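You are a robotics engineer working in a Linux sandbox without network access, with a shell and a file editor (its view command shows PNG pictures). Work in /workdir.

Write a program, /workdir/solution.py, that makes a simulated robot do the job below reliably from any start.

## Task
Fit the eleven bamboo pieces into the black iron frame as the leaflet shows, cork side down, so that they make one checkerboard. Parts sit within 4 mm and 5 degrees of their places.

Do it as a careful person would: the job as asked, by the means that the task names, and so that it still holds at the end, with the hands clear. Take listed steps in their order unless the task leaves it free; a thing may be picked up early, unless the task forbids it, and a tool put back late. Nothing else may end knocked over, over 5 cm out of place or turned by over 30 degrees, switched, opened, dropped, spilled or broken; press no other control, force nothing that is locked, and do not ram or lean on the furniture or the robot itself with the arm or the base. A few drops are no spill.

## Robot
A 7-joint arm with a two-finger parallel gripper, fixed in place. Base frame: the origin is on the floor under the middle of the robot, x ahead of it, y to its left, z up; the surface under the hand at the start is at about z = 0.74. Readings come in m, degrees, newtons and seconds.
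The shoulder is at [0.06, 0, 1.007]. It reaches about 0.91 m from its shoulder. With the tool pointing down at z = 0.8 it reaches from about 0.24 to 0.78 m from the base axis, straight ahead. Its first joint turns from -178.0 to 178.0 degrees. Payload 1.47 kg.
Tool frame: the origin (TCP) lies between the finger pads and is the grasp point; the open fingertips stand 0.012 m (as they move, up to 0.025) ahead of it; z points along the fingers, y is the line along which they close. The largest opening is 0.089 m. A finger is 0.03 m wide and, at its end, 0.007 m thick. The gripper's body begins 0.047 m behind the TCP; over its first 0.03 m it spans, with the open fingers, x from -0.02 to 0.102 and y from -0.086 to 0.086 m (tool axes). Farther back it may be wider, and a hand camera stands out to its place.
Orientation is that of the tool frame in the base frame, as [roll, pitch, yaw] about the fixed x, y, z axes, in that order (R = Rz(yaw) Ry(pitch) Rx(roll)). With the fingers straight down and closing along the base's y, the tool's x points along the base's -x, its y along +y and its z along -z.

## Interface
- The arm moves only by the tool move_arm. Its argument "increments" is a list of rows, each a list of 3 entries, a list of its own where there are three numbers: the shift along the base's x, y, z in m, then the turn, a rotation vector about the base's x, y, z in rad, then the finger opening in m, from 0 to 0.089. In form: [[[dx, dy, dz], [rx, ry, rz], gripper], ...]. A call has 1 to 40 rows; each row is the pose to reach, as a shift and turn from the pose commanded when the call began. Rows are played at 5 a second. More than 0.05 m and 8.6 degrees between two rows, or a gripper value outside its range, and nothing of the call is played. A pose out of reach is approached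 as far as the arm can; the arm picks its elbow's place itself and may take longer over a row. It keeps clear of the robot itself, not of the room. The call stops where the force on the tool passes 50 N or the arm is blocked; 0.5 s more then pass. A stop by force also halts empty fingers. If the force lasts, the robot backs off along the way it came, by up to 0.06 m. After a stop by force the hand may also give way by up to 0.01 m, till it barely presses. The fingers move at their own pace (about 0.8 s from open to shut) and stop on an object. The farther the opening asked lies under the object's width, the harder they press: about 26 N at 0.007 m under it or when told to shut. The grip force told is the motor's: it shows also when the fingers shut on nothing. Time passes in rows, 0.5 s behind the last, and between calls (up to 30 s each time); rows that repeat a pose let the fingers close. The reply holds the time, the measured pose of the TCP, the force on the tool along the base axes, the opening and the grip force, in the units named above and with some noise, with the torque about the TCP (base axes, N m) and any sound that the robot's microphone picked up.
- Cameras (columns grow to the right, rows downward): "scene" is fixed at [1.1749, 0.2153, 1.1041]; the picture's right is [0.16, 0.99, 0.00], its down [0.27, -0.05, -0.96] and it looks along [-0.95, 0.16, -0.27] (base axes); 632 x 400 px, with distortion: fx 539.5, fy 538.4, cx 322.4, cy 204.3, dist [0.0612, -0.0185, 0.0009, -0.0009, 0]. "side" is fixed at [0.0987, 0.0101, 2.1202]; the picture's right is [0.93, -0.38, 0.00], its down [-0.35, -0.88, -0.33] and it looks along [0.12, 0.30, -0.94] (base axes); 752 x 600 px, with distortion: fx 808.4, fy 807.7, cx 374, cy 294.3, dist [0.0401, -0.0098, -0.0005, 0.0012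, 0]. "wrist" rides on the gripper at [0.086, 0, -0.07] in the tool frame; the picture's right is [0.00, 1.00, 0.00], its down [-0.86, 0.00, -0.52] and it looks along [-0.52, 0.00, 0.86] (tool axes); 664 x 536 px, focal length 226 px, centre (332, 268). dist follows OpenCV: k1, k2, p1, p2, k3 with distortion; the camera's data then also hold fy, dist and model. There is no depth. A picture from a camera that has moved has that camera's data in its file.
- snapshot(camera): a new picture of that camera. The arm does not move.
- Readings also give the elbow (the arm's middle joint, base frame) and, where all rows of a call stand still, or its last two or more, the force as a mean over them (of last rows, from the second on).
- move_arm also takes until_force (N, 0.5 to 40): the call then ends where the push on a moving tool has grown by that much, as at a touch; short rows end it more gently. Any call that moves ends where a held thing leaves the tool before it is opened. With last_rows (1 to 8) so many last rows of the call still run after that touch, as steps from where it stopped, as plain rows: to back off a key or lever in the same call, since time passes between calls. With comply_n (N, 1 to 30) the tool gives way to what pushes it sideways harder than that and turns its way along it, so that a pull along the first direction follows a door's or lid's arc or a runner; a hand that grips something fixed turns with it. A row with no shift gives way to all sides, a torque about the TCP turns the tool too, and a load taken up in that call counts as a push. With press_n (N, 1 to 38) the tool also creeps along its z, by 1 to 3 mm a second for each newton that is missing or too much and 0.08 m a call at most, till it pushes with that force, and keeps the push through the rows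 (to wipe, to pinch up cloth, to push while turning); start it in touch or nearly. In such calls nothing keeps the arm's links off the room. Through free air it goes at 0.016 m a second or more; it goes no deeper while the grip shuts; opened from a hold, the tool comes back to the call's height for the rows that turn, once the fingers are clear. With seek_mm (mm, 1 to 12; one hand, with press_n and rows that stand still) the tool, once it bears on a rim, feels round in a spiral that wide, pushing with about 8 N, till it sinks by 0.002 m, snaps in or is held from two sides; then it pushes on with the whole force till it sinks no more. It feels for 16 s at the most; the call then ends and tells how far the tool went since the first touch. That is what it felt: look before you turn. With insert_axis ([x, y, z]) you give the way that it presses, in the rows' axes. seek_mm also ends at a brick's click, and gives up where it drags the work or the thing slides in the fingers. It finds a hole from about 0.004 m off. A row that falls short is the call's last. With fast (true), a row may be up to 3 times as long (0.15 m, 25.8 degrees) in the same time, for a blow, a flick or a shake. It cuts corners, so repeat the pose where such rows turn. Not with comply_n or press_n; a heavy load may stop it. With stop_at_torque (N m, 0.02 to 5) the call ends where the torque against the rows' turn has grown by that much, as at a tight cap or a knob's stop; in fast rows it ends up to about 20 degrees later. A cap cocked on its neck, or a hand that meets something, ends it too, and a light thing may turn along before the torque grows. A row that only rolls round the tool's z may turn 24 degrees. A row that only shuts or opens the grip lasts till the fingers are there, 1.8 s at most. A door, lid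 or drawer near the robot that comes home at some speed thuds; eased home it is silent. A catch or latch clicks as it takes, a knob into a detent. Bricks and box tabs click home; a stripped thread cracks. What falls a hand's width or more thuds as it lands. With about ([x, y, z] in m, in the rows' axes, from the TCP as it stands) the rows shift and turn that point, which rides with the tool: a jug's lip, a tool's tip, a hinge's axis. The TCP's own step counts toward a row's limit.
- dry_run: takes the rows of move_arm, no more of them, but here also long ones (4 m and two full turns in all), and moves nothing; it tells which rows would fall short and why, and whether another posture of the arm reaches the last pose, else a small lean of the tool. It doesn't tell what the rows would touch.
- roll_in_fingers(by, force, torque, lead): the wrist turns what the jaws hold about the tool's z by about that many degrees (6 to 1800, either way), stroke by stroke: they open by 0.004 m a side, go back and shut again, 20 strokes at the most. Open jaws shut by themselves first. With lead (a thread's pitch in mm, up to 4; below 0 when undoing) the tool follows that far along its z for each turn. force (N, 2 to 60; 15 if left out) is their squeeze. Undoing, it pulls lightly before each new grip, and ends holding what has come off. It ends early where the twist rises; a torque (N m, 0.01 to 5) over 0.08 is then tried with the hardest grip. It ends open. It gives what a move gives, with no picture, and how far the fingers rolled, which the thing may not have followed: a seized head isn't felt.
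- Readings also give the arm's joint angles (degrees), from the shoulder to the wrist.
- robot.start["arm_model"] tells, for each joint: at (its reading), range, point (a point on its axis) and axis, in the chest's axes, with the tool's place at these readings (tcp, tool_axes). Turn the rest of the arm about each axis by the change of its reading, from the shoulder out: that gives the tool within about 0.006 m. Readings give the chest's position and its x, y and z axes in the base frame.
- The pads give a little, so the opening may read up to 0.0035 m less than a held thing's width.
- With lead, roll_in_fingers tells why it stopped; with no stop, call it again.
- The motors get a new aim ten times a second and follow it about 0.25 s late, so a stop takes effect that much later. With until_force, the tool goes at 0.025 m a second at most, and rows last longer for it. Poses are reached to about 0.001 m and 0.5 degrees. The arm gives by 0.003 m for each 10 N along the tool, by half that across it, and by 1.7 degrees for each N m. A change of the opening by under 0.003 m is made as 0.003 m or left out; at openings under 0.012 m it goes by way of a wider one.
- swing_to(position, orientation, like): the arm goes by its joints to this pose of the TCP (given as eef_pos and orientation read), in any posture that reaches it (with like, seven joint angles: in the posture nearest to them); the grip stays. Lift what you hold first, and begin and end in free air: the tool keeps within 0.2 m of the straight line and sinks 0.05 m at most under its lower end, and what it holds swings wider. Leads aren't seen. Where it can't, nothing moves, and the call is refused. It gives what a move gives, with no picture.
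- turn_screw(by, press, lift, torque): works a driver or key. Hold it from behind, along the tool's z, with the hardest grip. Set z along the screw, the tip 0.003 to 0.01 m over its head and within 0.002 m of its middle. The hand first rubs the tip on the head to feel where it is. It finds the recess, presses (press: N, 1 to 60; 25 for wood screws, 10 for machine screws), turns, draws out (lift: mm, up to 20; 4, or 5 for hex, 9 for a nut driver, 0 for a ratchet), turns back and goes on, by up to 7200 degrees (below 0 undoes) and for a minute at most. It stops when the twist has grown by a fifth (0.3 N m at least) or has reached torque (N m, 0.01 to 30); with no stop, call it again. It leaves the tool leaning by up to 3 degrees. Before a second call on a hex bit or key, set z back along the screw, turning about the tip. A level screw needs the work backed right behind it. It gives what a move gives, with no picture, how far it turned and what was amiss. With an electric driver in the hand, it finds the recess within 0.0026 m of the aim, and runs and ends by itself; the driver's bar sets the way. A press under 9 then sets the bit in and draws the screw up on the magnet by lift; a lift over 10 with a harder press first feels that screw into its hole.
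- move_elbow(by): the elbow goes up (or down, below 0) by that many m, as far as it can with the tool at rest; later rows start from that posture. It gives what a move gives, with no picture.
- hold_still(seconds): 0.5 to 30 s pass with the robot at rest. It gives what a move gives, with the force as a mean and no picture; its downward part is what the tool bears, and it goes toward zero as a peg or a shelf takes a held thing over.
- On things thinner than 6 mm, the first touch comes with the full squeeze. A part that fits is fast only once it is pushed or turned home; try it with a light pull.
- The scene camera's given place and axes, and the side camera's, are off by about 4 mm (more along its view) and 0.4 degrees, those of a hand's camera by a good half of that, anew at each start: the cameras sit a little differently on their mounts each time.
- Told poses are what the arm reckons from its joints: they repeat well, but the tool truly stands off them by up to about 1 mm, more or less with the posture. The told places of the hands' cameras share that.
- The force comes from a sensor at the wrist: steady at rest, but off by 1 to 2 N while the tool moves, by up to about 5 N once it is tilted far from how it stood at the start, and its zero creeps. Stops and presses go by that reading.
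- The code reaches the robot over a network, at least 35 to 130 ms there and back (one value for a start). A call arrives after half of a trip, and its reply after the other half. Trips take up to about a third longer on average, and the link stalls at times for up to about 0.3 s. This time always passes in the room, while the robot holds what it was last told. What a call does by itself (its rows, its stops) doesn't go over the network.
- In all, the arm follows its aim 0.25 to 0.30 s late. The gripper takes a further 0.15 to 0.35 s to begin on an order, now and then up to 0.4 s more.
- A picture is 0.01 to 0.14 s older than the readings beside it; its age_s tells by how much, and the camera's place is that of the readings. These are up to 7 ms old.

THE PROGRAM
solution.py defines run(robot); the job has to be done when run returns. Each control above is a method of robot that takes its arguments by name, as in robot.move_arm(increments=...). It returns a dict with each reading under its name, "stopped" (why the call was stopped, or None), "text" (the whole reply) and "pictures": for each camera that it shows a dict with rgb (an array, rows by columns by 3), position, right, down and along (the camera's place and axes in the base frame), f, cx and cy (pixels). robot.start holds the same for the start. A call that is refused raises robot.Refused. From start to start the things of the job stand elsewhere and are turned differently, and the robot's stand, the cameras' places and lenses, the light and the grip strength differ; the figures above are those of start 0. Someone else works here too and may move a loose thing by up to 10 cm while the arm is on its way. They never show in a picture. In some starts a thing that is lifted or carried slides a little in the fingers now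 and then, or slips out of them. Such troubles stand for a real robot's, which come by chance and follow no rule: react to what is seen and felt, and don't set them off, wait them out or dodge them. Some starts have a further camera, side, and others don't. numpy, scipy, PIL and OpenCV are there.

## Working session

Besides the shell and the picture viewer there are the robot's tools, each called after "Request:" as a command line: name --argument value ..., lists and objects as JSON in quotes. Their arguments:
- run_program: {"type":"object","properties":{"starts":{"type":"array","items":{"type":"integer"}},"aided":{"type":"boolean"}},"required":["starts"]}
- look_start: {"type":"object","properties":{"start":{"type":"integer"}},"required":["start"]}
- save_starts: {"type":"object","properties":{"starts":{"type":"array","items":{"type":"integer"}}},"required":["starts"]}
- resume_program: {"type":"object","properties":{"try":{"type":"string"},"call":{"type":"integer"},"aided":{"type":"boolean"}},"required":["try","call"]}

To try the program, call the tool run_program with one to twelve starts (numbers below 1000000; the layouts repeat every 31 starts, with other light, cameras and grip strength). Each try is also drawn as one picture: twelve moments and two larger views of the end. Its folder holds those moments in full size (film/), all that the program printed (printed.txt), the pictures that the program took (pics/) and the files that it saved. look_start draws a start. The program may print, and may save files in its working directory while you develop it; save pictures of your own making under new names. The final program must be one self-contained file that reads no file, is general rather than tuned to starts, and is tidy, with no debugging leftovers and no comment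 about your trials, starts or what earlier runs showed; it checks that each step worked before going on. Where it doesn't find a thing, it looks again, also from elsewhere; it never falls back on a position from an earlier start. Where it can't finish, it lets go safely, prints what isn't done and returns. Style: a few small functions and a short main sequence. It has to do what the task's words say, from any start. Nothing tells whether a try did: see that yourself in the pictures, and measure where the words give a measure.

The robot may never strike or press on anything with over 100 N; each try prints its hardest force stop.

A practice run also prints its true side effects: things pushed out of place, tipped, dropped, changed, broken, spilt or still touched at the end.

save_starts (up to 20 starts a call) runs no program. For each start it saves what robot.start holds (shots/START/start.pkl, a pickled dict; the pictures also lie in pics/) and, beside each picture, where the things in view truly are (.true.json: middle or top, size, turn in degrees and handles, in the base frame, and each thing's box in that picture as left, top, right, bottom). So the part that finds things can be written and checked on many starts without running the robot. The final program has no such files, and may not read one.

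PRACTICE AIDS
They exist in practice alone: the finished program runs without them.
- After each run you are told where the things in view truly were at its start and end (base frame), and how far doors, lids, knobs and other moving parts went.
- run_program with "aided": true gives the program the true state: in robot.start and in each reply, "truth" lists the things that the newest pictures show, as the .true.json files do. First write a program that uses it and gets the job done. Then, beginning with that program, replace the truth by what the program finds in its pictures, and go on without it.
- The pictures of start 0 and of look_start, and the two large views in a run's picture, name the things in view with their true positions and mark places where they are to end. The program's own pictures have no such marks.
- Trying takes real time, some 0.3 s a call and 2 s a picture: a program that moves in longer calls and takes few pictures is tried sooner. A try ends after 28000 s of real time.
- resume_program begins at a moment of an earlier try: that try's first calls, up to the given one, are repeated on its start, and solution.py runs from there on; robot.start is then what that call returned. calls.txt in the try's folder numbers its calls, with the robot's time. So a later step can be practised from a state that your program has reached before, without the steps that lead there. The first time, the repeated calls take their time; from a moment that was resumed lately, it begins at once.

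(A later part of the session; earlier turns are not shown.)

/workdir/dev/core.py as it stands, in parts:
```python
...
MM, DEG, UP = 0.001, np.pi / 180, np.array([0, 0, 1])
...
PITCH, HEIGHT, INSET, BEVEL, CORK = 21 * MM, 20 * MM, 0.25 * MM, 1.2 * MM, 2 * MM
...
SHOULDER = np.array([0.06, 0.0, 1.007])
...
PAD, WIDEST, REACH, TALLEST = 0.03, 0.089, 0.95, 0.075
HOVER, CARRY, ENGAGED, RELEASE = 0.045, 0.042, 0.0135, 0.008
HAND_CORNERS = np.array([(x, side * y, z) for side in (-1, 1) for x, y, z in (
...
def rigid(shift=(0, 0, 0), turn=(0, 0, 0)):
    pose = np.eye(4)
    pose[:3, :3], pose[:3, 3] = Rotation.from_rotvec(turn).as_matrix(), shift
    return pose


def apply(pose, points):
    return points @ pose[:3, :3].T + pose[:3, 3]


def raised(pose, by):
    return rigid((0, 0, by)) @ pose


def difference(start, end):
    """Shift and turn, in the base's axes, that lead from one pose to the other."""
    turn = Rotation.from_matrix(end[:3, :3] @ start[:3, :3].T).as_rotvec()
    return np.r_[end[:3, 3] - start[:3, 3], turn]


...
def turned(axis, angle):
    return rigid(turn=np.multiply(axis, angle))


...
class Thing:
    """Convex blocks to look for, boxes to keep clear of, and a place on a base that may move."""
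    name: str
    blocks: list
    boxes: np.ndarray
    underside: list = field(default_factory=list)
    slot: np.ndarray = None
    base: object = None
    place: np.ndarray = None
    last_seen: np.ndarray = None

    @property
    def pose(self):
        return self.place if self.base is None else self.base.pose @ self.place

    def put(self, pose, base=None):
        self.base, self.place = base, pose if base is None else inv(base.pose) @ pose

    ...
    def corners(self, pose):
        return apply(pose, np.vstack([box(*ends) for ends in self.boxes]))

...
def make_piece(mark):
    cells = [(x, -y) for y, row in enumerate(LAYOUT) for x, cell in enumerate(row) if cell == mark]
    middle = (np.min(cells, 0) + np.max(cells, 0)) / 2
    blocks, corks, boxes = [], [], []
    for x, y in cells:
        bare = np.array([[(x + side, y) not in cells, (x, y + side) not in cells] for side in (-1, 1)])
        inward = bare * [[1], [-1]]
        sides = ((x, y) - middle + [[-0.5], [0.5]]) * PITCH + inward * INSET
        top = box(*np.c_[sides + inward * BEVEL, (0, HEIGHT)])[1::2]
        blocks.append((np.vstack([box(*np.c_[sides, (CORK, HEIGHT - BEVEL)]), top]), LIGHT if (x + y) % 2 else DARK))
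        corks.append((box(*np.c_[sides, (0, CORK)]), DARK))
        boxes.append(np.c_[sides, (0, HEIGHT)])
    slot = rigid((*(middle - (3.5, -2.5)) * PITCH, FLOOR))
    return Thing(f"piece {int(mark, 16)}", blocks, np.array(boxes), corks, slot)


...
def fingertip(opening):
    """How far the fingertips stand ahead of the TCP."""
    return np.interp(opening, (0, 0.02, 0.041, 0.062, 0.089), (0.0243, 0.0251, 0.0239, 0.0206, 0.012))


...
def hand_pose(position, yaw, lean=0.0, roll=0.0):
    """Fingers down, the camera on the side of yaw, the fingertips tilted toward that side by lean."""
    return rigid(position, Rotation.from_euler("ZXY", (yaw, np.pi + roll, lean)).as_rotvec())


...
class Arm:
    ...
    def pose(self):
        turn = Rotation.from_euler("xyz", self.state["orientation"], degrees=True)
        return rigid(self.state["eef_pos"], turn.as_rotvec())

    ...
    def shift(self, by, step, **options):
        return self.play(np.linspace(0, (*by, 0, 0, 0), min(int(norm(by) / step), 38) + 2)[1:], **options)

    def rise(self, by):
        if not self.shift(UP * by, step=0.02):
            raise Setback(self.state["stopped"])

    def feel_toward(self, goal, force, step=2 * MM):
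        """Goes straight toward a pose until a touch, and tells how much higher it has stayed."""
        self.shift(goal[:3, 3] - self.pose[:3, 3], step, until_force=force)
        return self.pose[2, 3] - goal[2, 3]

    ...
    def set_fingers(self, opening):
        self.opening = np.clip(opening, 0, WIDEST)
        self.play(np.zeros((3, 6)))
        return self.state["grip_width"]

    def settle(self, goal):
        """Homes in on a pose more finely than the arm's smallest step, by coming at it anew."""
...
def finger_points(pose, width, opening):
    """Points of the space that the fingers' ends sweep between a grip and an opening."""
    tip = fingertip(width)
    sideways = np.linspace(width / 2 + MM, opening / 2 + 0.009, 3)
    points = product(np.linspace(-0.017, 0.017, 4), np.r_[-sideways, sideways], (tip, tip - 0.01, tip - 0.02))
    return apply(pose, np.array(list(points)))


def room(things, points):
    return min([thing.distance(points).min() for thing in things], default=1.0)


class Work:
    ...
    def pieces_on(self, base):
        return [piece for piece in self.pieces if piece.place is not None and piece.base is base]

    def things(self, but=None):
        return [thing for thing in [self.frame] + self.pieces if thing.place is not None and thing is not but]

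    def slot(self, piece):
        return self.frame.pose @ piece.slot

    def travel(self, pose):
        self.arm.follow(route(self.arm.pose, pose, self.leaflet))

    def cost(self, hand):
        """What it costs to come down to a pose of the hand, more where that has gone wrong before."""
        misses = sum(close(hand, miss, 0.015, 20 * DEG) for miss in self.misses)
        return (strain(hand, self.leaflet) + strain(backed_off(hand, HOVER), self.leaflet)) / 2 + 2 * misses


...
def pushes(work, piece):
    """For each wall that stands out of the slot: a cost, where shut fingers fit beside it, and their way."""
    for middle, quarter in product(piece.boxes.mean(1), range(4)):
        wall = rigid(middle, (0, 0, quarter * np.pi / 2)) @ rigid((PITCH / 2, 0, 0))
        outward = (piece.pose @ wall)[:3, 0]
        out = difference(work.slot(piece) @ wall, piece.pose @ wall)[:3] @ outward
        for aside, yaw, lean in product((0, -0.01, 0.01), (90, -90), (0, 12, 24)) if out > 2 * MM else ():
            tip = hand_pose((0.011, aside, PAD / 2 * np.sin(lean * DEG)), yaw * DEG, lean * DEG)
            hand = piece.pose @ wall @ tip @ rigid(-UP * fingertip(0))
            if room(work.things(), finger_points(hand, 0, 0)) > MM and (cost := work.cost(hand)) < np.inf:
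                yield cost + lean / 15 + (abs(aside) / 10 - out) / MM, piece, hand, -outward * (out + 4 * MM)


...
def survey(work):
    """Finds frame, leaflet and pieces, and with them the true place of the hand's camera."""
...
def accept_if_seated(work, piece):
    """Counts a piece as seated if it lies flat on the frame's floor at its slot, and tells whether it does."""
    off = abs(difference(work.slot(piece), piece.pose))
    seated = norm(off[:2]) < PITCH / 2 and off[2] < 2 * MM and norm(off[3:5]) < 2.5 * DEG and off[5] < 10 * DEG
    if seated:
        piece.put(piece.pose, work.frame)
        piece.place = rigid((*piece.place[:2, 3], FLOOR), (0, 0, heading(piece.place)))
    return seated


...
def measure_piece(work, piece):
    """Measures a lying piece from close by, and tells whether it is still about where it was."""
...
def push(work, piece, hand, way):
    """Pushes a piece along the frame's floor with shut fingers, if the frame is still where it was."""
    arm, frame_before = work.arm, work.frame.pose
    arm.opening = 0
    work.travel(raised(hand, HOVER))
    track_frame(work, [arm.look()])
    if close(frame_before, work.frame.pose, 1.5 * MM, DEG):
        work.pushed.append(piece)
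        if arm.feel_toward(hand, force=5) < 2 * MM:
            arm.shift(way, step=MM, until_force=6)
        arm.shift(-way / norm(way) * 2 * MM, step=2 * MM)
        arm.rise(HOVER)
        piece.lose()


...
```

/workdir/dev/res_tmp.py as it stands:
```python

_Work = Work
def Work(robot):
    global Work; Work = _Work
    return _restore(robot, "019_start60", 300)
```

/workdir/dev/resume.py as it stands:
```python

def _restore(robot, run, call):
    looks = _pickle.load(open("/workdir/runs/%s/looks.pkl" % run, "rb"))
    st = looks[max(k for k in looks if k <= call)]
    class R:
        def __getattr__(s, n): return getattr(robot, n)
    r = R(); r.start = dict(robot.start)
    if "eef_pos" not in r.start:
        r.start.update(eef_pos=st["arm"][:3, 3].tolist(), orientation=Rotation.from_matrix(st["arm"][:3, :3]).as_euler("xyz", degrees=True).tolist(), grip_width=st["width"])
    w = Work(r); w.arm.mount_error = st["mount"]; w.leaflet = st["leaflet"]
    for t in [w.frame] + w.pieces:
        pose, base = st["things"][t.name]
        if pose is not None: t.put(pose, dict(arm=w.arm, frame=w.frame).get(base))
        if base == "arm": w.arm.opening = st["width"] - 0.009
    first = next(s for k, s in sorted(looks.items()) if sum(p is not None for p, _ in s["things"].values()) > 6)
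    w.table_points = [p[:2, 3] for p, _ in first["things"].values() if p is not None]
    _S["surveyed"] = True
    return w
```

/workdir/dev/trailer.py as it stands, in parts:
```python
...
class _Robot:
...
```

```bash
cd /workdir; ls; ls runs 2>/dev/null | tail -20; cat dev/trailer.py; cat dev/res.sh dev/mk.sh; cat dev/stress3.py
```

```text
__pycache__
dev
pics
runs
shots
solution.py
start0
017_start14
017_start5
017_start8
018_start17
018_start47
018_start49
018_start50
018_start52
018_start53
018_start54
018_start55
019_start56
019_start58
019_start59
019_start60
019_start61
019_start62
020_start60
021_start60
022_start60


# ======== practice diagnostics ========
import pickle as _pickle, time as _time, traceback as _tb, copy as _copy
_NAMES = "stepped zigzag crooked notched tee corner angle square long hooked thick".split()
_log = open("log.txt", "w")
_S = dict(n=0, work=None, truth={}, pic=0)
def L(*a):
    print(*a, file=_log); _log.flush()
def _mm(d): return "[%s | %s]" % (" ".join("%.2f" % v for v in np.array(d[:3]) / MM), " ".join("%.2f" % v for v in np.array(d[3:]) / DEG))
def _tname(t): return "iron frame" if t.name == "frame" else _NAMES[int(t.name.split()[1]) - 1] + " bamboo piece"
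def _terr(t):
    tr = _S["truth"].get(_tname(t))
    if tr is None or t.place is None: return ""
    c = apply(t.pose, np.array([0, .022, .009]) if t.name == "frame" else np.array([0, 0, .01]))
    return "vs truth %s yaw %.1f tilt %s" % (np.round((c - tr["centre"]) / MM, 1), wrap(2 * (heading(t.pose) - tr["yaw"] * DEG)) / 2 / DEG, tr.get("tilt"))
def _tamper(f, k): return f(**k)
class _Robot:
    def __init__(s, r): s._r = r; s.start = r.start; s.Refused = r.Refused; s._take(r.start)
    def _take(s, o):
        for t in o.get("truth") or []: _S["truth"][t["name"]] = t
    def __getattr__(s, name):
        f = getattr(s._r, name)
        def call(**k):
            _S["n"] += 1
            try: o = _tamper(f, k) if name == "move_arm" else f(**k)
            except Exception as e:
                L("  #%d %s REFUSED %s" % (_S["n"], name, e)); raise
            s._take(o)
            if name == "snapshot": _S["pic"] = _S["n"]; L("  #%d snapshot" % _S["n"])
            elif "eef_pos" in o:
                L("  #%d %s n%d %s t%.0f pos %s ori %s g%.1f/%.0f F%s J%s %s" % (_S["n"], name[:4], len(k.get("increments", [])), {a: b for a, b in k.items() if a in ("until_force", "press_n", "seek_mm", "comply_n")} or "", o["t"], o["eef_pos"], o["orientation"], o["grip_width"] / MM, o["grip_force"], o["wrist_force"], np.round(o["joint angles"]).astype(int).tolist(), o["stopped"] or ""))
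            return o
        return call
def _wrap(name, before=None, after=None):
    f = globals()[name]
    def g(*a, **k):
        c = before(*a, **k) if before else None
        try: r = f(*a, **k)
        except Setback as e:
            L("!", name, "setback:", e); raise
        if after: after(r, c, *a, **k)
        return r
    globals()[name] = g
def _state():
    w = _S["work"]
    return dict(arm=w.arm.pose, width=w.arm.state["grip_width"], mount=w.arm.mount_error, leaflet=w.leaflet, truth=dict(_S["truth"]),
                things={t.name: (None if t.place is None else t.pose, "arm" if t.base is w.arm else "frame" if t.base is w.frame else None) for t in [w.frame] + w.pieces})
_look = Arm.look
def _look2(self):
    v = _look(self); _S.setdefault("looks", {})[_S["pic"]] = _state(); _pickle.dump(_S["looks"], open("looks.pkl", "wb")); return v
Arm.look = _look2
_winit = Work.__init__
def _winit2(self, robot): _winit(self, robot); _S["work"] = self
Work.__init__ = _winit2
def _bf(r, c, views, t, poses, *a):
    w = _S["work"]; rel = "slot " + _mm(difference(t.slot, t.place)) if t.base is w.frame else ""
    L("    fit %s n%d %.2f moved %s %s %s mytilt %.0f" % (t.name, len(poses), r, _mm(difference(poses[0], t.pose)), rel, _terr(t), np.arccos(np.clip(t.pose[2, 2], -1, 1)) / DEG))
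_wrap("best_fit", None, _bf)
_wrap("track_frame", None, lambda r, c, w, views: L("    seats", " ".join("%d:%.1f,%.1f,%.1f" % (n + 1, *(difference(p.slot, p.place)[[0, 1, 5]] / (MM, MM, DEG))) for n, p in enumerate(w.pieces) if p.base is w.frame)))
_wrap("take_stock", None, lambda r, c, w, *a: L("    stock missing", [(p.name, _S["truth"].get(_tname(p), {}).get("centre"), _S["truth"].get(_tname(p), {}).get("tilt")) for p in w.missing]))
def _sv(r, c, work):
    _S["surveyed"] = True
    L("survey mount", _mm(difference(np.eye(4), work.arm.mount_error)), "leaflet", None if work.leaflet is None else np.round([*work.leaflet[:2, 3], heading(work.leaflet) / DEG], 3), "missing", [p.name for p in work.pieces if p.place is None])
_wrap("survey", None, _sv)
def _pl(r, c, work, piece):
    piece, r = r; q = to_polar(piece.pose @ r.approach); q2 = to_polar(work.slot(piece) @ r.grip.pose)
    f = lambda q: "r%.2f az%.0f turn%.0f lean%.0f" % (q[0], *(q[[1, 3, 4]] / DEG))
    L("== plan %s cost %.1f width %.0f grip %s: %s -> %s %s (%.1fs)" % (piece.name, r.cost, r.grip.width / MM, np.round(r.grip.pose[:3, 3] / MM), f(q), f(q2), "SLOT" if r.grip.outcome is None else "STAGE" if r.grip.outcome is resting_face(piece.pose) else "TIP STAGE", _time.process_time() - c))
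_wrap("plan_move", lambda *a: _time.process_time(), _pl)
_wrap("way_in", None, lambda r, c, w, p: L("    way in", _mm(difference(p.slot, inv(w.frame.pose) @ r))))
_wrap("resting_place", lambda *a: _time.process_time(), lambda r, c, w, p, o: L("    resting place", np.round(r[:3, 3], 3), "hand", np.round(to_polar(r @ inv(p.place)) / (1, DEG, 1, DEG, DEG, DEG), 2), "%.1fs" % (_time.process_time() - c)))
for _n in ("search", "recover", "take", "insert", "set_down", "measure_piece", "check_seats", "inspect", "press", "push", "next_step"):
    if _n in globals(): _wrap(_n, lambda *a, _n=_n, **k: _n != "next_step" and L(" >", _n))
_run = run
def run(robot):
    try: _run(_Robot(robot))
    except Exception:
        L(_tb.format_exc()); print("CRASH", _tb.format_exc()[-300:])
    w = _S["work"]
    print("calls", _S["n"], "seated", len(w.pieces_on(w.frame)), "cpu %.0f" % _time.process_time())
    L("END seated", len(w.pieces_on(w.frame)))
#!/bin/sh
# res.sh RUN CALL [extra trailers]: build solution.py for resume_program with the state of that moment
cd /workdir/dev; R=$1; C=$2; shift 2
printf '\n_Work = Work\ndef Work(robot):\n    global Work; Work = _Work\n    return _restore(robot, "%s", %s)\n' $R $C > res_tmp.py
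./mk.sh trailer.py resume.py res_tmp.py "$@"
#!/bin/sh
cd /workdir/dev; cat core.py "$@" > ../solution.py; python -m py_compile ../solution.py && echo built

# the frame is believed elsewhere now and then; pieces are dropped just beside their slots
import random as _random
_LEFT = dict(frame=3, drop=5)
def _seed(k): _random.seed(_S["n"] * 1000 + k + int(abs(_S["work"].arm.pose[0, 3]) * 1e4))
def _shake(work, k):
    _seed(k)
    if _LEFT["frame"] and _random.random() < 0.12:
        _LEFT["frame"] -= 1
        a, d = _random.uniform(-np.pi, 0), _random.uniform(0.03, 0.1)
        change = np.r_[apply(rigid(turn=(0, 0, heading(work.leaflet))), d * np.array([np.cos(a), np.sin(a), 0])), 0, 0, _random.uniform(-20, 20) * DEG]
        work.frame.put(nudged(work.frame.pose, change)); L("DROP frame belief", _mm(change))
_advance, _insert, _settle = advance, insert, Arm.settle
def advance(work, piece): _shake(work, 1); _advance(work, piece)
def insert(work, piece): _shake(work, 2); _insert(work, piece)
def _settle2(self, goal):
    _seed(3)
    if _LEFT["drop"] and len(_S["work"].pieces_on(_S["work"].frame)) > 1 and _random.random() < 0.45:
        _LEFT["drop"] -= 1
        a, d = _random.uniform(-np.pi, np.pi), _random.choice([0.002, 0.0025, 0.003, 0.004, 0.006, 0.01])
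        change = np.array([d * np.cos(a), d * np.sin(a), 0, 0, 0, _random.uniform(-4, 4) * DEG]); L("DROP beside", _mm(change))
        _settle(self, nudged(goal, change))
        was = self.opening; self.set_fingers(self.state["grip_width"] + 0.008); self.opening = self.state["grip_width"]
        raise Setback("stopped in row 1: the held thing left the tool (test)")
    _settle(self, goal)
Arm.settle = _settle2
```

```bash
cd /workdir/dev; cat > probe.py <<'EOF'

def _probe(robot):
    work = Work(robot); survey(work); arm = work.arm
    piece = min(work.pieces_on(None), key=lambda p: abs(norm(p.pose[:2, 3] - SHOULDER[:2]) - 0.55) - min(room(work.things(but=p), p.corners(p.pose)), 0.04) * 3)
    print(piece.name)
    best = None
    for middle, quarter, yaw in product(piece.boxes.mean(1), range(4), (90, -90)):
        wall = rigid(middle, (0, 0, quarter * np.pi / 2)) @ rigid((PITCH / 2, 0, 0))
        hand = piece.pose @ wall @ hand_pose((0.016, 0, 0), yaw * DEG) @ rigid(-UP * fingertip(0))
        r = room(work.things(), finger_points(hand, 0, 0.008))
        c = work.cost(hand) - r * 1000
        if r > 0 and (best is None or c < best[0]): best = c, wall, yaw
    _, wall, yaw = best
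    for off in (20, 16, 14, 13, 12, 11, 10, 9, 8, 7):
        def hand(depth): return piece.pose @ wall @ hand_pose((off * MM - INSET, 0, HEIGHT / 2 - depth), yaw * DEG) @ rigid(-UP * fingertip(0))
        arm.opening = WIDEST
        work.travel(raised(hand(0), 0.035)); measure_piece(work, piece); p0 = piece.pose
        arm.set_fingers(0); arm.set_fingers(0)
        arm.settle(hand(-0.004))
        left = arm.feel_toward(hand(0.0185), force=2.5, step=0.7 * MM)
        print("off", off, "depth %.1f" % (18.5 - left / MM), arm.state["wrist_force"], arm.state["grip_width"], arm.state["stopped"])
        arm.rise(0.03)
def run(robot): _probe(_Robot(robot))
EOF
./mk.sh trailer.py probe.py
```

```text
built
```

Request:
run_program --starts '[0]' --aided true

```text
start 0: the program ran to its end; ended at 184 s after 109 calls; force stops 0; side effects: none; picture: runs/023_start0/film.png
truly, at the start (base frame, m): iron frame middle [0.294, 0.52, 0.749], turned -1.0 degrees; long bamboo piece middle [0.137, 0.344, 0.75], turned -122.0 degrees; square bamboo piece middle [0.214, 0.284, 0.75], turned 126.0 degrees; corner bamboo piece middle [0.346, 0.301, 0.75], turned -33.0 degrees; hooked bamboo piece middle [0.481, 0.332, 0.75], turned -168.0 degrees; stepped bamboo piece middle [0.455, 0.547, 0.75], turned 9.0 degrees; tee bamboo piece middle [0.139, 0.512, 0.75], turned -83.0 degrees; notched bamboo piece middle [0.535, 0.466, 0.75], turned 12.0 degrees; thick bamboo piece middle [0.135, 0.591, 0.75], turned 173.0 degrees; zigzag bamboo piece middle [0.006, 0.577, 0.75], turned -66.0 degrees; angle bamboo piece middle [0.584, 0.377, 0.75], turned -162.0 degrees; crooked bamboo piece middle [0.047, 0.376, 0.75], turned 73.0 degrees
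truly, at the end (base frame, m): iron frame middle [0.294, 0.52, 0.749], turned -1.0 degrees; long bamboo piece middle [0.137, 0.344, 0.75], turned -122.0 degrees; square bamboo piece middle [0.214, 0.284, 0.75], turned 126.0 degrees; corner bamboo piece middle [0.346, 0.301, 0.75], turned -33.0 degrees; hooked bamboo piece middle [0.481, 0.331, 0.75], turned -169.0 degrees; stepped bamboo piece middle [0.455, 0.547, 0.75], turned 9.0 degrees; tee bamboo piece middle [0.139, 0.512, 0.75], turned -83.0 degrees; notched bamboo piece middle [0.535, 0.466, 0.75], turned 12.0 degrees; thick bamboo piece middle [0.135, 0.591, 0.75], turned 173.0 degrees; zigzag bamboo piece middle [0.006, 0.577, 0.75], turned -66.0 degrees; angle bamboo piece middle [0.584, 0.377, 0.75], turned -162.0 degrees; crooked bamboo piece middle [0.047, 0.376, 0.75], turned 73.0 degrees; leaflet middle [0.31, 0.737, 0.873], turned 0.0 degrees
piece 10
off 20 depth 18.7 [-0.1, 0.0, 0.3] 0.0 None
off 16 depth 19.1 [0.0, -0.2, 0.0] 0.0 None
off 14 depth 18.4 [0.1, -0.1, 0.1] 0.0 None
off 13 depth 7.9 [0.2, -0.6, 0.5] 0.0 stopped in row 22: the force on the tool changed by as much as was asked; the commanded pose now lies on the row's line, as far along as the tool got
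off 12 depth 7.8 [0.3, -0.4, 0.7] 0.0 stopped in row 22: the force on the tool changed by as much as was asked; the commanded pose now lies on the row's line, as far along as the tool got
off 11 depth 7.9 [0.5, -0.5, 0.7] 0.0 stopped in row 22: the force on the tool changed by as much as was asked; the commanded pose now lies on the row's line, as far along as the tool got
off 10 depth 7.9 [-0.2, -0.3, 0.7] 0.0 stopped in row 22: the force on the tool changed by as much as was asked; the commanded pose now lies on the row's line, as far along as the tool got
off 9 depth 7.8 [0.0, -0.5, 0.5] 0.0 stopped in row 21: the force on the tool changed by as much as was asked; the commanded pose now lies on the row's line, as far along as the tool got
off 8 depth 7.8 [0.0, -1.0, 0.6] 0.0 stopped in row 21: the force on the tool changed by as much as was asked; the commanded pose now lies on the row's line, as far along as the tool got
off 7 depth 7.8 [-0.4, -0.6, 0.8] 0.0 stopped in row 21: the force on the tool changed by as much as was asked; the commanded pose now lies on the row's line, as far along as the tool got
```

```bash
cd /workdir/dev; cat > ed11.py <<'EOF'
s = open("core.py").read()
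def rep(a, b):
    global s
    assert s.count(a) == 1, (s.count(a), a)
    s = s.replace(a, b)
rep('''    slot: np.ndarray = None
    base: object = None
''', '''    slot: np.ndarray = None
    reversible: bool = False
    base: object = None
''')
rep('''    return Thing(f"piece {int(mark, 16)}", blocks, np.array(boxes), corks, slot)
''', '''    reversible = sum(2 * middle) % 2 == 0 and all(tuple(2 * middle - cell) in cells for cell in cells)
    return Thing(f"piece {int(mark, 16)}", blocks, np.array(boxes), corks, slot, reversible)
''')
rep('''    tip = fingertip(width)
    sideways = np.linspace(width / 2 + MM, opening / 2 + 0.009, 3)
    points = product(np.linspace(-0.017, 0.017, 4), np.r_[-sideways, sideways], (tip, tip - 0.01, tip - 0.02))
    return apply(pose, np.array(list(points)))
''', '''    points = [(x, side * y, fingertip(width) - behind) for behind, thickness in FINGER_PROFILE
              for y in np.linspace(width / 2 + MM, opening / 2 + thickness, 3)
              for x, side in product(np.linspace(-0.017, 0.017, 4), (-1, 1))]
    return apply(pose, np.array(points))
''')
rep('''HOVER, CARRY, ENGAGED''', '''FINGER_PROFILE = (0, 8 * MM), (7 * MM, 14 * MM), (20 * MM, 14 * MM)
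HOVER, CARRY, ENGAGED''')
rep('''            tip = hand_pose((0.011, aside, PAD / 2 * np.sin(lean * DEG)), yaw * DEG, lean * DEG)
''', '''            tip = hand_pose((0.011, aside, 5 * MM + PAD / 2 * np.sin(lean * DEG)), yaw * DEG, lean * DEG)
''')
rep('''    off = abs(difference(work.slot(piece), piece.pose))
    seated =''', '''    if piece.reversible and piece.pose[:3, 0] @ work.slot(piece)[:3, 0] < 0:
        piece.put(piece.pose @ turned(UP, np.pi), piece.base)
    off = abs(difference(work.slot(piece), piece.pose))
    seated =''')
rep('''        if arm.feel_toward(hand, force=5) < 2 * MM:
            arm.shift(way, step=MM, until_force=6)
        arm.shift(-way / norm(way) * 2 * MM, step=2 * MM)
        arm.rise(HOVER)
''', '''        if arm.feel_toward(hand, force=5) < 2 * MM:
            arm.shift(way, step=MM, until_force=6)
            arm.shift(-way / norm(way) * 2 * MM, step=2 * MM)
        arm.rise(HOVER)
''')
open("core.py", "w").write(s)
EOF
python ed11.py; python -c "
import core
print([(m, core.make_piece(m).reversible) for m in '123456789AB'])"
./res.sh 019_start60 300
```

```text
[('1', np.False_), ('2', False), ('3', True), ('4', np.False_), ('5', np.False_), ('6', False), ('7', False), ('8', True), ('9', np.False_), ('A', np.False_), ('B', np.False_)]
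built
```

Request:
resume_program --try "019_start60" --call 300 --aided true

```text
start 60: the program ran to its end; ended at 691 s after 93 calls; force stops 0; side effects: none; picture: runs/024_start60/film.png
truly, at the start (base frame, m): iron frame middle [0.364, 0.518, 0.749], turned 1.0 degrees; long bamboo piece middle [0.482, 0.318, 0.75], turned -146.0 degrees; square bamboo piece middle [0.51, 0.581, 0.75], turned 168.0 degrees; corner bamboo piece middle [0.139, 0.346, 0.75], turned 48.0 degrees; hooked bamboo piece middle [0.185, 0.429, 0.75], turned 11.0 degrees; stepped bamboo piece middle [0.525, 0.496, 0.75], turned -73.0 degrees; tee bamboo piece middle [0.2, 0.568, 0.75], turned -155.0 degrees; notched bamboo piece middle [0.586, 0.578, 0.75], turned -124.0 degrees; thick bamboo piece middle [0.32, 0.363, 0.75], turned 77.0 degrees; zigzag bamboo piece middle [0.048, 0.582, 0.75], turned -136.0 degrees; angle bamboo piece middle [0.593, 0.346, 0.75], turned 98.0 degrees; crooked bamboo piece middle [0.088, 0.46, 0.75], turned 119.0 degrees; corn holder middle [-0.016, 0.47, 0.749], turned 160.0 degrees; corn holder middle [-0.057, 0.566, 0.749], turned -165.0 degrees; corn holder middle [-0.103, 0.454, 0.749], turned 120.0 degrees; half corn cob middle [-0.06, 0.328, 0.762], turned -10.0 degrees
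truly, at the end (base frame, m): iron frame middle [0.364, 0.518, 0.749], turned 1.0 degrees; long bamboo piece middle [0.323, 0.443, 0.758], turned 0.0 degrees; square bamboo piece middle [0.365, 0.476, 0.758], turned 180.0 degrees; corner bamboo piece middle [0.302, 0.495, 0.758], turned 0.0 degrees; hooked bamboo piece middle [0.386, 0.466, 0.758], turned 1.0 degrees; stepped bamboo piece middle [0.301, 0.527, 0.758], turned 0.0 degrees; tee bamboo piece middle [0.428, 0.508, 0.758], turned 1.0 degrees; notched bamboo piece middle [0.417, 0.539, 0.758], turned 1.0 degrees; thick bamboo piece middle [0.428, 0.466, 0.758], turned 0.0 degrees; zigzag bamboo piece middle [0.333, 0.528, 0.758], turned 1.0 degrees; angle bamboo piece middle [0.312, 0.485, 0.758], turned 1.0 degrees; crooked bamboo piece middle [0.375, 0.528, 0.758], turned 1.0 degrees; leaflet middle [0.36, 0.737, 0.873], turned 0.0 degrees; corn holder middle [-0.016, 0.47, 0.749], turned 160.0 degrees; corn holder middle [-0.057, 0.566, 0.749], turned -165.0 degrees; half corn cob middle [-0.06, 0.328, 0.762], turned -10.0 degrees
All eleven pieces sit in the frame.
calls 93 seated 11 cpu 17
```

```bash
cd /workdir/dev; cut -c1-230 ../runs/024_start60/log.txt | head -70
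```

```text
== plan piece 10 cost 2.3 width 20 grip [11.  7. 33.]: r0.50 az45 turn5 lean-0 -> r0.58 az55 turn-144 lean-0 SLOT (2.2s)
  #1 move n13  t537 pos [0.4168, 0.3506, 0.8182] ori [-179.9, 0.1, 50.0] g36.4/0 F[-0.3, -0.7, 0.6] J[48, 18, -3, 121, 2, 42, -7] 
 > measure_piece
  #2 snapshot
    fit piece 10 n2 0.91 moved [-0.87 -1.15 0.01 | 0.00 -0.00 -0.08]  vs truth [ 0.1 -0.8  0. ] yaw -0.1 tilt 0 mytilt 0
 > take
  #3 move n2  t539 pos [0.4149, 0.3502, 0.7926] ori [-179.9, 0.1, 50.1] g36.4/0 F[-0.2, -0.5, 0.2] J[47, 21, -3, 122, 2, 38, -7] 
  #4 move n10 {'until_force': 5} t541 pos [0.4146, 0.3503, 0.7734] ori [-179.9, 0.1, 50.1] g36.4/0 F[-0.5, -0.5, 0.3] J[47, 23, -2, 122, 2, 35, -7] 
  #5 move n3  t543 pos [0.4146, 0.3503, 0.7734] ori [-179.9, 0.1, 50.1] g20.5/18 F[-0.4, -0.7, 0.6] J[47, 23, -2, 122, 2, 35, -7] 
  #6 move n3  t544 pos [0.415, 0.3507, 0.8237] ori [-179.9, 0.1, 50.1] g20.5/19 F[0.1, -0.4, 0.1] J[47, 17, -2, 121, 1, 42, -6] 
 > insert
  #7 move n20  t549 pos [0.3968, 0.4727, 0.8229] ori [179.8, -0.1, -89.6] g20.5/18 F[-0.3, -0.6, 0.2] J[76, 33, -25, 99, 17, 51, 133] 
  #8 snapshot
    fit piece 10 n1 0.95 moved [-0.14 0.02 -0.16 | -0.08 -0.00 -0.00]  vs truth [ 0.1 -0.2 -0.6] yaw 0.4 tilt 0 mytilt 0
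    fit frame n1 0.96 moved [-0.12 0.33 -0.17 | 0.00 -0.00 0.01]  vs truth [ 0.6  0.2 -0.2] yaw -0.4 tilt 0 mytilt 0
    seats 1:-0.4,-0.3,-0.6 2:0.1,-0.3,0.6 3:-0.4,-0.1,0.3 4:0.6,-0.1,-0.2 5:0.4,0.2,-0.1 6:0.1,-0.4,-0.8 7:-0.4,0.0,-0.5 8:-0.5,-0.6,-0.9 9:-0.1,-0.3,-0.2
    way in [0.75 -3.50 0.00 | 0.00 -0.00 0.75]
  #9 move n3  t550 pos [0.3972, 0.4687, 0.8056] ori [179.9, 0.2, -88.5] g20.5/19 F[-0.3, -0.1, 0.1] J[75, 34, -24, 101, 18, 49, 131] 
  #10 move n3  t552 pos [0.3973, 0.4702, 0.8054] ori [179.9, 0.1, -88.5] g20.5/18 F[0.0, 0.0, 0.1] J[75, 34, -24, 101, 18, 49, 131] 
  #11 move n3  t553 pos [0.3969, 0.4699, 0.8052] ori [179.9, 0.1, -88.5] g20.5/18 F[0.0, -0.2, 0.5] J[75, 34, -24, 101, 18, 49, 131] 
  #12 move n3  t554 pos [0.3969, 0.4693, 0.806] ori [179.9, 0.2, -88.5] g20.5/18 F[0.1, -0.5, 0.5] J[75, 34, -24, 101, 18, 49, 131] 
  #13 move n3  t556 pos [0.3972, 0.4704, 0.8055] ori [179.9, 0.1, -88.5] g20.5/18 F[0.2, -0.6, 0.5] J[75, 34, -24, 101, 18, 49, 131] 
  #14 move n3  t557 pos [0.3978, 0.4689, 0.8055] ori [179.9, 0.2, -88.5] g20.5/18 F[0.1, -0.7, 0.3] J[75, 34, -24, 101, 18, 49, 131] 
  #15 move n3  t558 pos [0.3969, 0.4702, 0.805] ori [179.9, 0.1, -88.5] g20.5/19 F[0.1, -0.3, 0.4] J[75, 34, -24, 101, 18, 49, 131] 
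  #16 move n3  t560 pos [0.3978, 0.4693, 0.8057] ori [179.9, 0.1, -88.5] g20.5/18 F[-0.1, -0.5, 0.1] J[75, 34, -24, 101, 18, 49, 131] 
  #17 move n3  t561 pos [0.3976, 0.4692, 0.8055] ori [179.9, 0.1, -88.5] g20.5/19 F[-0.1, -0.7, 0.6] J[75, 34, -24, 101, 18, 49, 131] 
  #18 move n3  t562 pos [0.3971, 0.47, 0.8055] ori [179.9, 0.1, -88.5] g20.5/19 F[0.0, -0.5, 0.2] J[75, 34, -24, 101, 18, 49, 132] 
  #19 move n11 {'until_force': 10} t565 pos [0.3981, 0.47, 0.8011] ori [179.8, 0.3, -88.4] g20.5/18 F[-1.7, -2.5, 9.5] J[74, 35, -23, 101, 18, 48, 131] 
  #20 move n2  t566 pos [0.3966, 0.4699, 0.8178] ori [179.7, -0.2, -88.6] g20.5/18 F[-0.2, -0.4, -0.2] J[75, 33, -24, 100, 17, 51, 132] 
  #21 move n2  t567 pos [0.3969, 0.4725, 0.8234] ori [179.9, 0.3, -89.1] g20.5/18 F[-0.4, -0.2, -0.1] J[75, 33, -24, 100, 17, 51, 133] 
  #22 snapshot
    fit piece 10 n1 0.95 moved [0.13 0.16 -0.31 | -0.11 0.00 0.00]  vs truth [ 0.5 -0.2 -0.5] yaw -0.1 tilt 1 mytilt 0
    fit frame n1 0.95 moved [-0.06 0.02 -0.23 | 0.00 -0.00 0.01]  vs truth [ 0.5  0.3 -0.2] yaw -0.3 tilt 0 mytilt 0
    seats 1:-0.4,-0.3,-0.5 2:0.1,-0.3,0.6 3:-0.4,-0.1,0.3 4:0.6,-0.1,-0.2 5:0.4,0.2,-0.1 6:0.1,-0.5,-0.7 7:-0.4,0.0,-0.5 8:-0.5,-0.6,-0.9 9:-0.1,-0.4,-0.2
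    way in [0.75 -3.50 0.00 | 0.00 -0.00 0.75]
  #23 move n3  t569 pos [0.3974, 0.4696, 0.8056] ori [179.9, 0.2, -88.9] g20.5/18 F[-0.2, -0.4, 0.1] J[74, 34, -23, 101, 18, 48, 132] 
  #24 move n3  t570 pos [0.3973, 0.4696, 0.8053] ori [179.9, 0.2, -88.8] g20.5/19 F[0.1, -0.4, 0.4] J[74, 34, -23, 101, 18, 48, 132] 
  #25 move n11 {'until_force': 10} t573 pos [0.3984, 0.4702, 0.8012] ori [179.9, 0.2, -88.8] g20.5/18 F[0.1, -0.1, 1.3] J[74, 35, -23, 101, 18, 48, 132] stopped in row 11: the force on the tool changed by as much as was asked; the
  #26 move n2  t574 pos [0.3975, 0.4694, 0.8234] ori [179.9, 0.2, -88.8] g20.5/18 F[0.1, -0.5, -0.1] J[75, 32, -24, 100, 16, 51, 132] 
! insert setback: piece 10 did not go in
! next_step setback: piece 10 did not go in
 > recover
  #27 move n1  t575 pos [0.3977, 0.4692, 0.8383] ori [179.9, 0.2, -88.9] g20.5/19 F[-0.1, -0.5, -0.1] J[75, 31, -24, 100, 16, 52, 133] 
 > set_down
    resting place [0.543 0.463 0.74 ] hand [   0.68   43.63    0.77 -133.63   -0.19    0.  ] 2.2s
  #28 move n6  t579 pos [0.5533, 0.4709, 0.8239] ori [-179.8, 0.2, -90.1] g20.5/18 F[0.4, -0.2, 0.1] J[56, 54, -22, 64, 19, 66, 125] 
  #29 move n8 {'until_force': 3} t582 pos [0.5534, 0.4709, 0.7895] ori [-179.8, 0.2, -90.1] g20.5/18 F[0.1, -0.4, 0.5] J[56, 56, -21, 65, 20, 62, 125] 
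  #30 move n9 {'until_force': 3} t584 pos [0.5536, 0.4711, 0.7733] ori [-179.8, 0.2, -90.1] g20.5/18 F[0.7, -0.6, 0.8] J[56, 58, -21, 65, 20, 61, 124] stopped in row 9: the force on the tool changed by as much as was asked; the co
  #31 move n3  t586 pos [0.5536, 0.4711, 0.7733] ori [-179.8, 0.2, -90.1] g28.4/0 F[0.5, -0.7, 0.7] J[56, 58, -21, 65, 20, 61, 124] 
  #32 move n2  t587 pos [0.5527, 0.4711, 0.808] ori [-179.8, 0.2, -90.1] g28.4/0 F[-0.4, -0.1, 0.0] J[56, 55, -21, 64, 19, 64, 125] 
  #33 move n3  t589 pos [0.5533, 0.4714, 0.8085] ori [-179.7, 0.2, -90.1] g36.4/0 F[0.0, -0.4, 0.4] J[56, 55, -21, 64, 19, 64, 125] 
  #34 move n2  t590 pos [0.5532, 0.4714, 0.8396] ori [-179.7, 0.2, -90.1] g36.4/0 F[-0.1, -0.4, 0.3] J[56, 53, -22, 62, 18, 68, 126] 
 > inspect
  #35 move n11  t592 pos [0.3903, 0.4417, 0.9199] ori [180.0, -0.3, -16.5] g88.6/0 F[0.4, -0.6, 0.6] J[63, 18, -10, 102, 3, 60, 67] 
  #36 snapshot
  #37 move n11  t596 pos [0.323, 0.4287, 0.9204] ori [180.0, 0.1, 58.3] g88.6/0 F[-0.2, -0.4, 0.5] J[58, 9, 0, 114, 0, 57, 0] 
  #38 snapshot
  #39 move n12  t599 pos [0.3056, 0.4952, 0.9199] ori [179.8, 0.1, 133.6] g88.6/0 F[-0.2, -0.6, 0.3] J[58, 18, 7, 102, -3, 60, -68] 
  #40 snapshot
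 > check_seats
    fit frame n1 0.90 moved [0.32 -0.19 0.01 | -0.06 -0.04 0.05]  vs truth [ 0.8  0.1 -0. ] yaw -0.3 tilt 0 mytilt 0
    seats 1:-0.3,-0.3,-0.6 2:-0.1,0.3,0.8 3:-0.1,0.4,0.3 4:0.6,0.0,-0.2 5:0.4,0.2,-0.2 6:0.1,-0.5,-0.7 7:-0.4,0.1,-0.5 8:-0.5,0.5,-0.9 9:-0.1,-0.3,-0.2
    fit piece 1 n1 0.95 moved [0.11 -0.04 -0.05 | -0.16 -0.27 -0.09] slot [-0.17 -0.31 -0.05 | -0.16 -0.27 -0.66] vs truth [ 0.5 -0.5 -0.2] yaw 0.1 tilt 0 mytilt 0
    fit piece 2 n1 0.96 moved [0.02 0.03 0.08 | -0.12 -0.11 0.00] slot [-0.05 0.34 0.08 | -0.12 -0.11 0.80] vs truth [ 0.1 -0.4 -0.1] yaw 0.5 tilt 0 mytilt 0
    fit piece 3 n1 0.95 moved [0.00 -0.01 0.16 | -0.10 0.05 0.03] slot [-0.14 0.42 0.16 | -0.10 0.05 0.36] vs truth [0.  0.2 0.1] yaw 0.1 tilt 0 mytilt 0
    fit piece 4 n1 0.97 moved [-0.05 -0.07 0.30 | -0.04 -0.06 -0.02] slot [0.59 -0.05 0.30 | -0.05 -0.06 -0.22] vs truth [ 0.6 -0.3  0.2] yaw -0.5 tilt 0 mytilt 0
    fit piece 5 n1 0.96 moved [0.02 0.02 0.04 | 0.09 -0.08 -0.05] slot [0.40 0.24 0.04 | 0.08 -0.08 -0.24] vs truth [ 0.3 -0.4  0. ] yaw 0.5 tilt 0 mytilt 0
    fit piece 6 n1 0.89 moved [0.03 0.02 -0.01 | 0.02 -0.10 -0.08] slot [0.10 -0.45 -0.01 | 0.02 -0.10 -0.83] vs truth [ 0.1 -0.1 -0.1] yaw -0.1 tilt 0 mytilt 0
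    fit piece 7 n1 0.97 moved [0.03 0.07 0.02 | 0.07 0.02 -0.11] slot [-0.38 0.13 0.02 | 0.07 0.02 -0.59] vs truth [ 0.3  0.1 -0.1] yaw -0.9 tilt 0 mytilt 0
    fit piece 8 n1 0.95 moved [6.51 0.53 0.14 | -0.07 1.93 1.13] slot [6.02 0.99 0.14 | -0.05 1.93 0.24] vs truth [-0.4  0.2  0.1] yaw -0.1 tilt 0 mytilt 2
```

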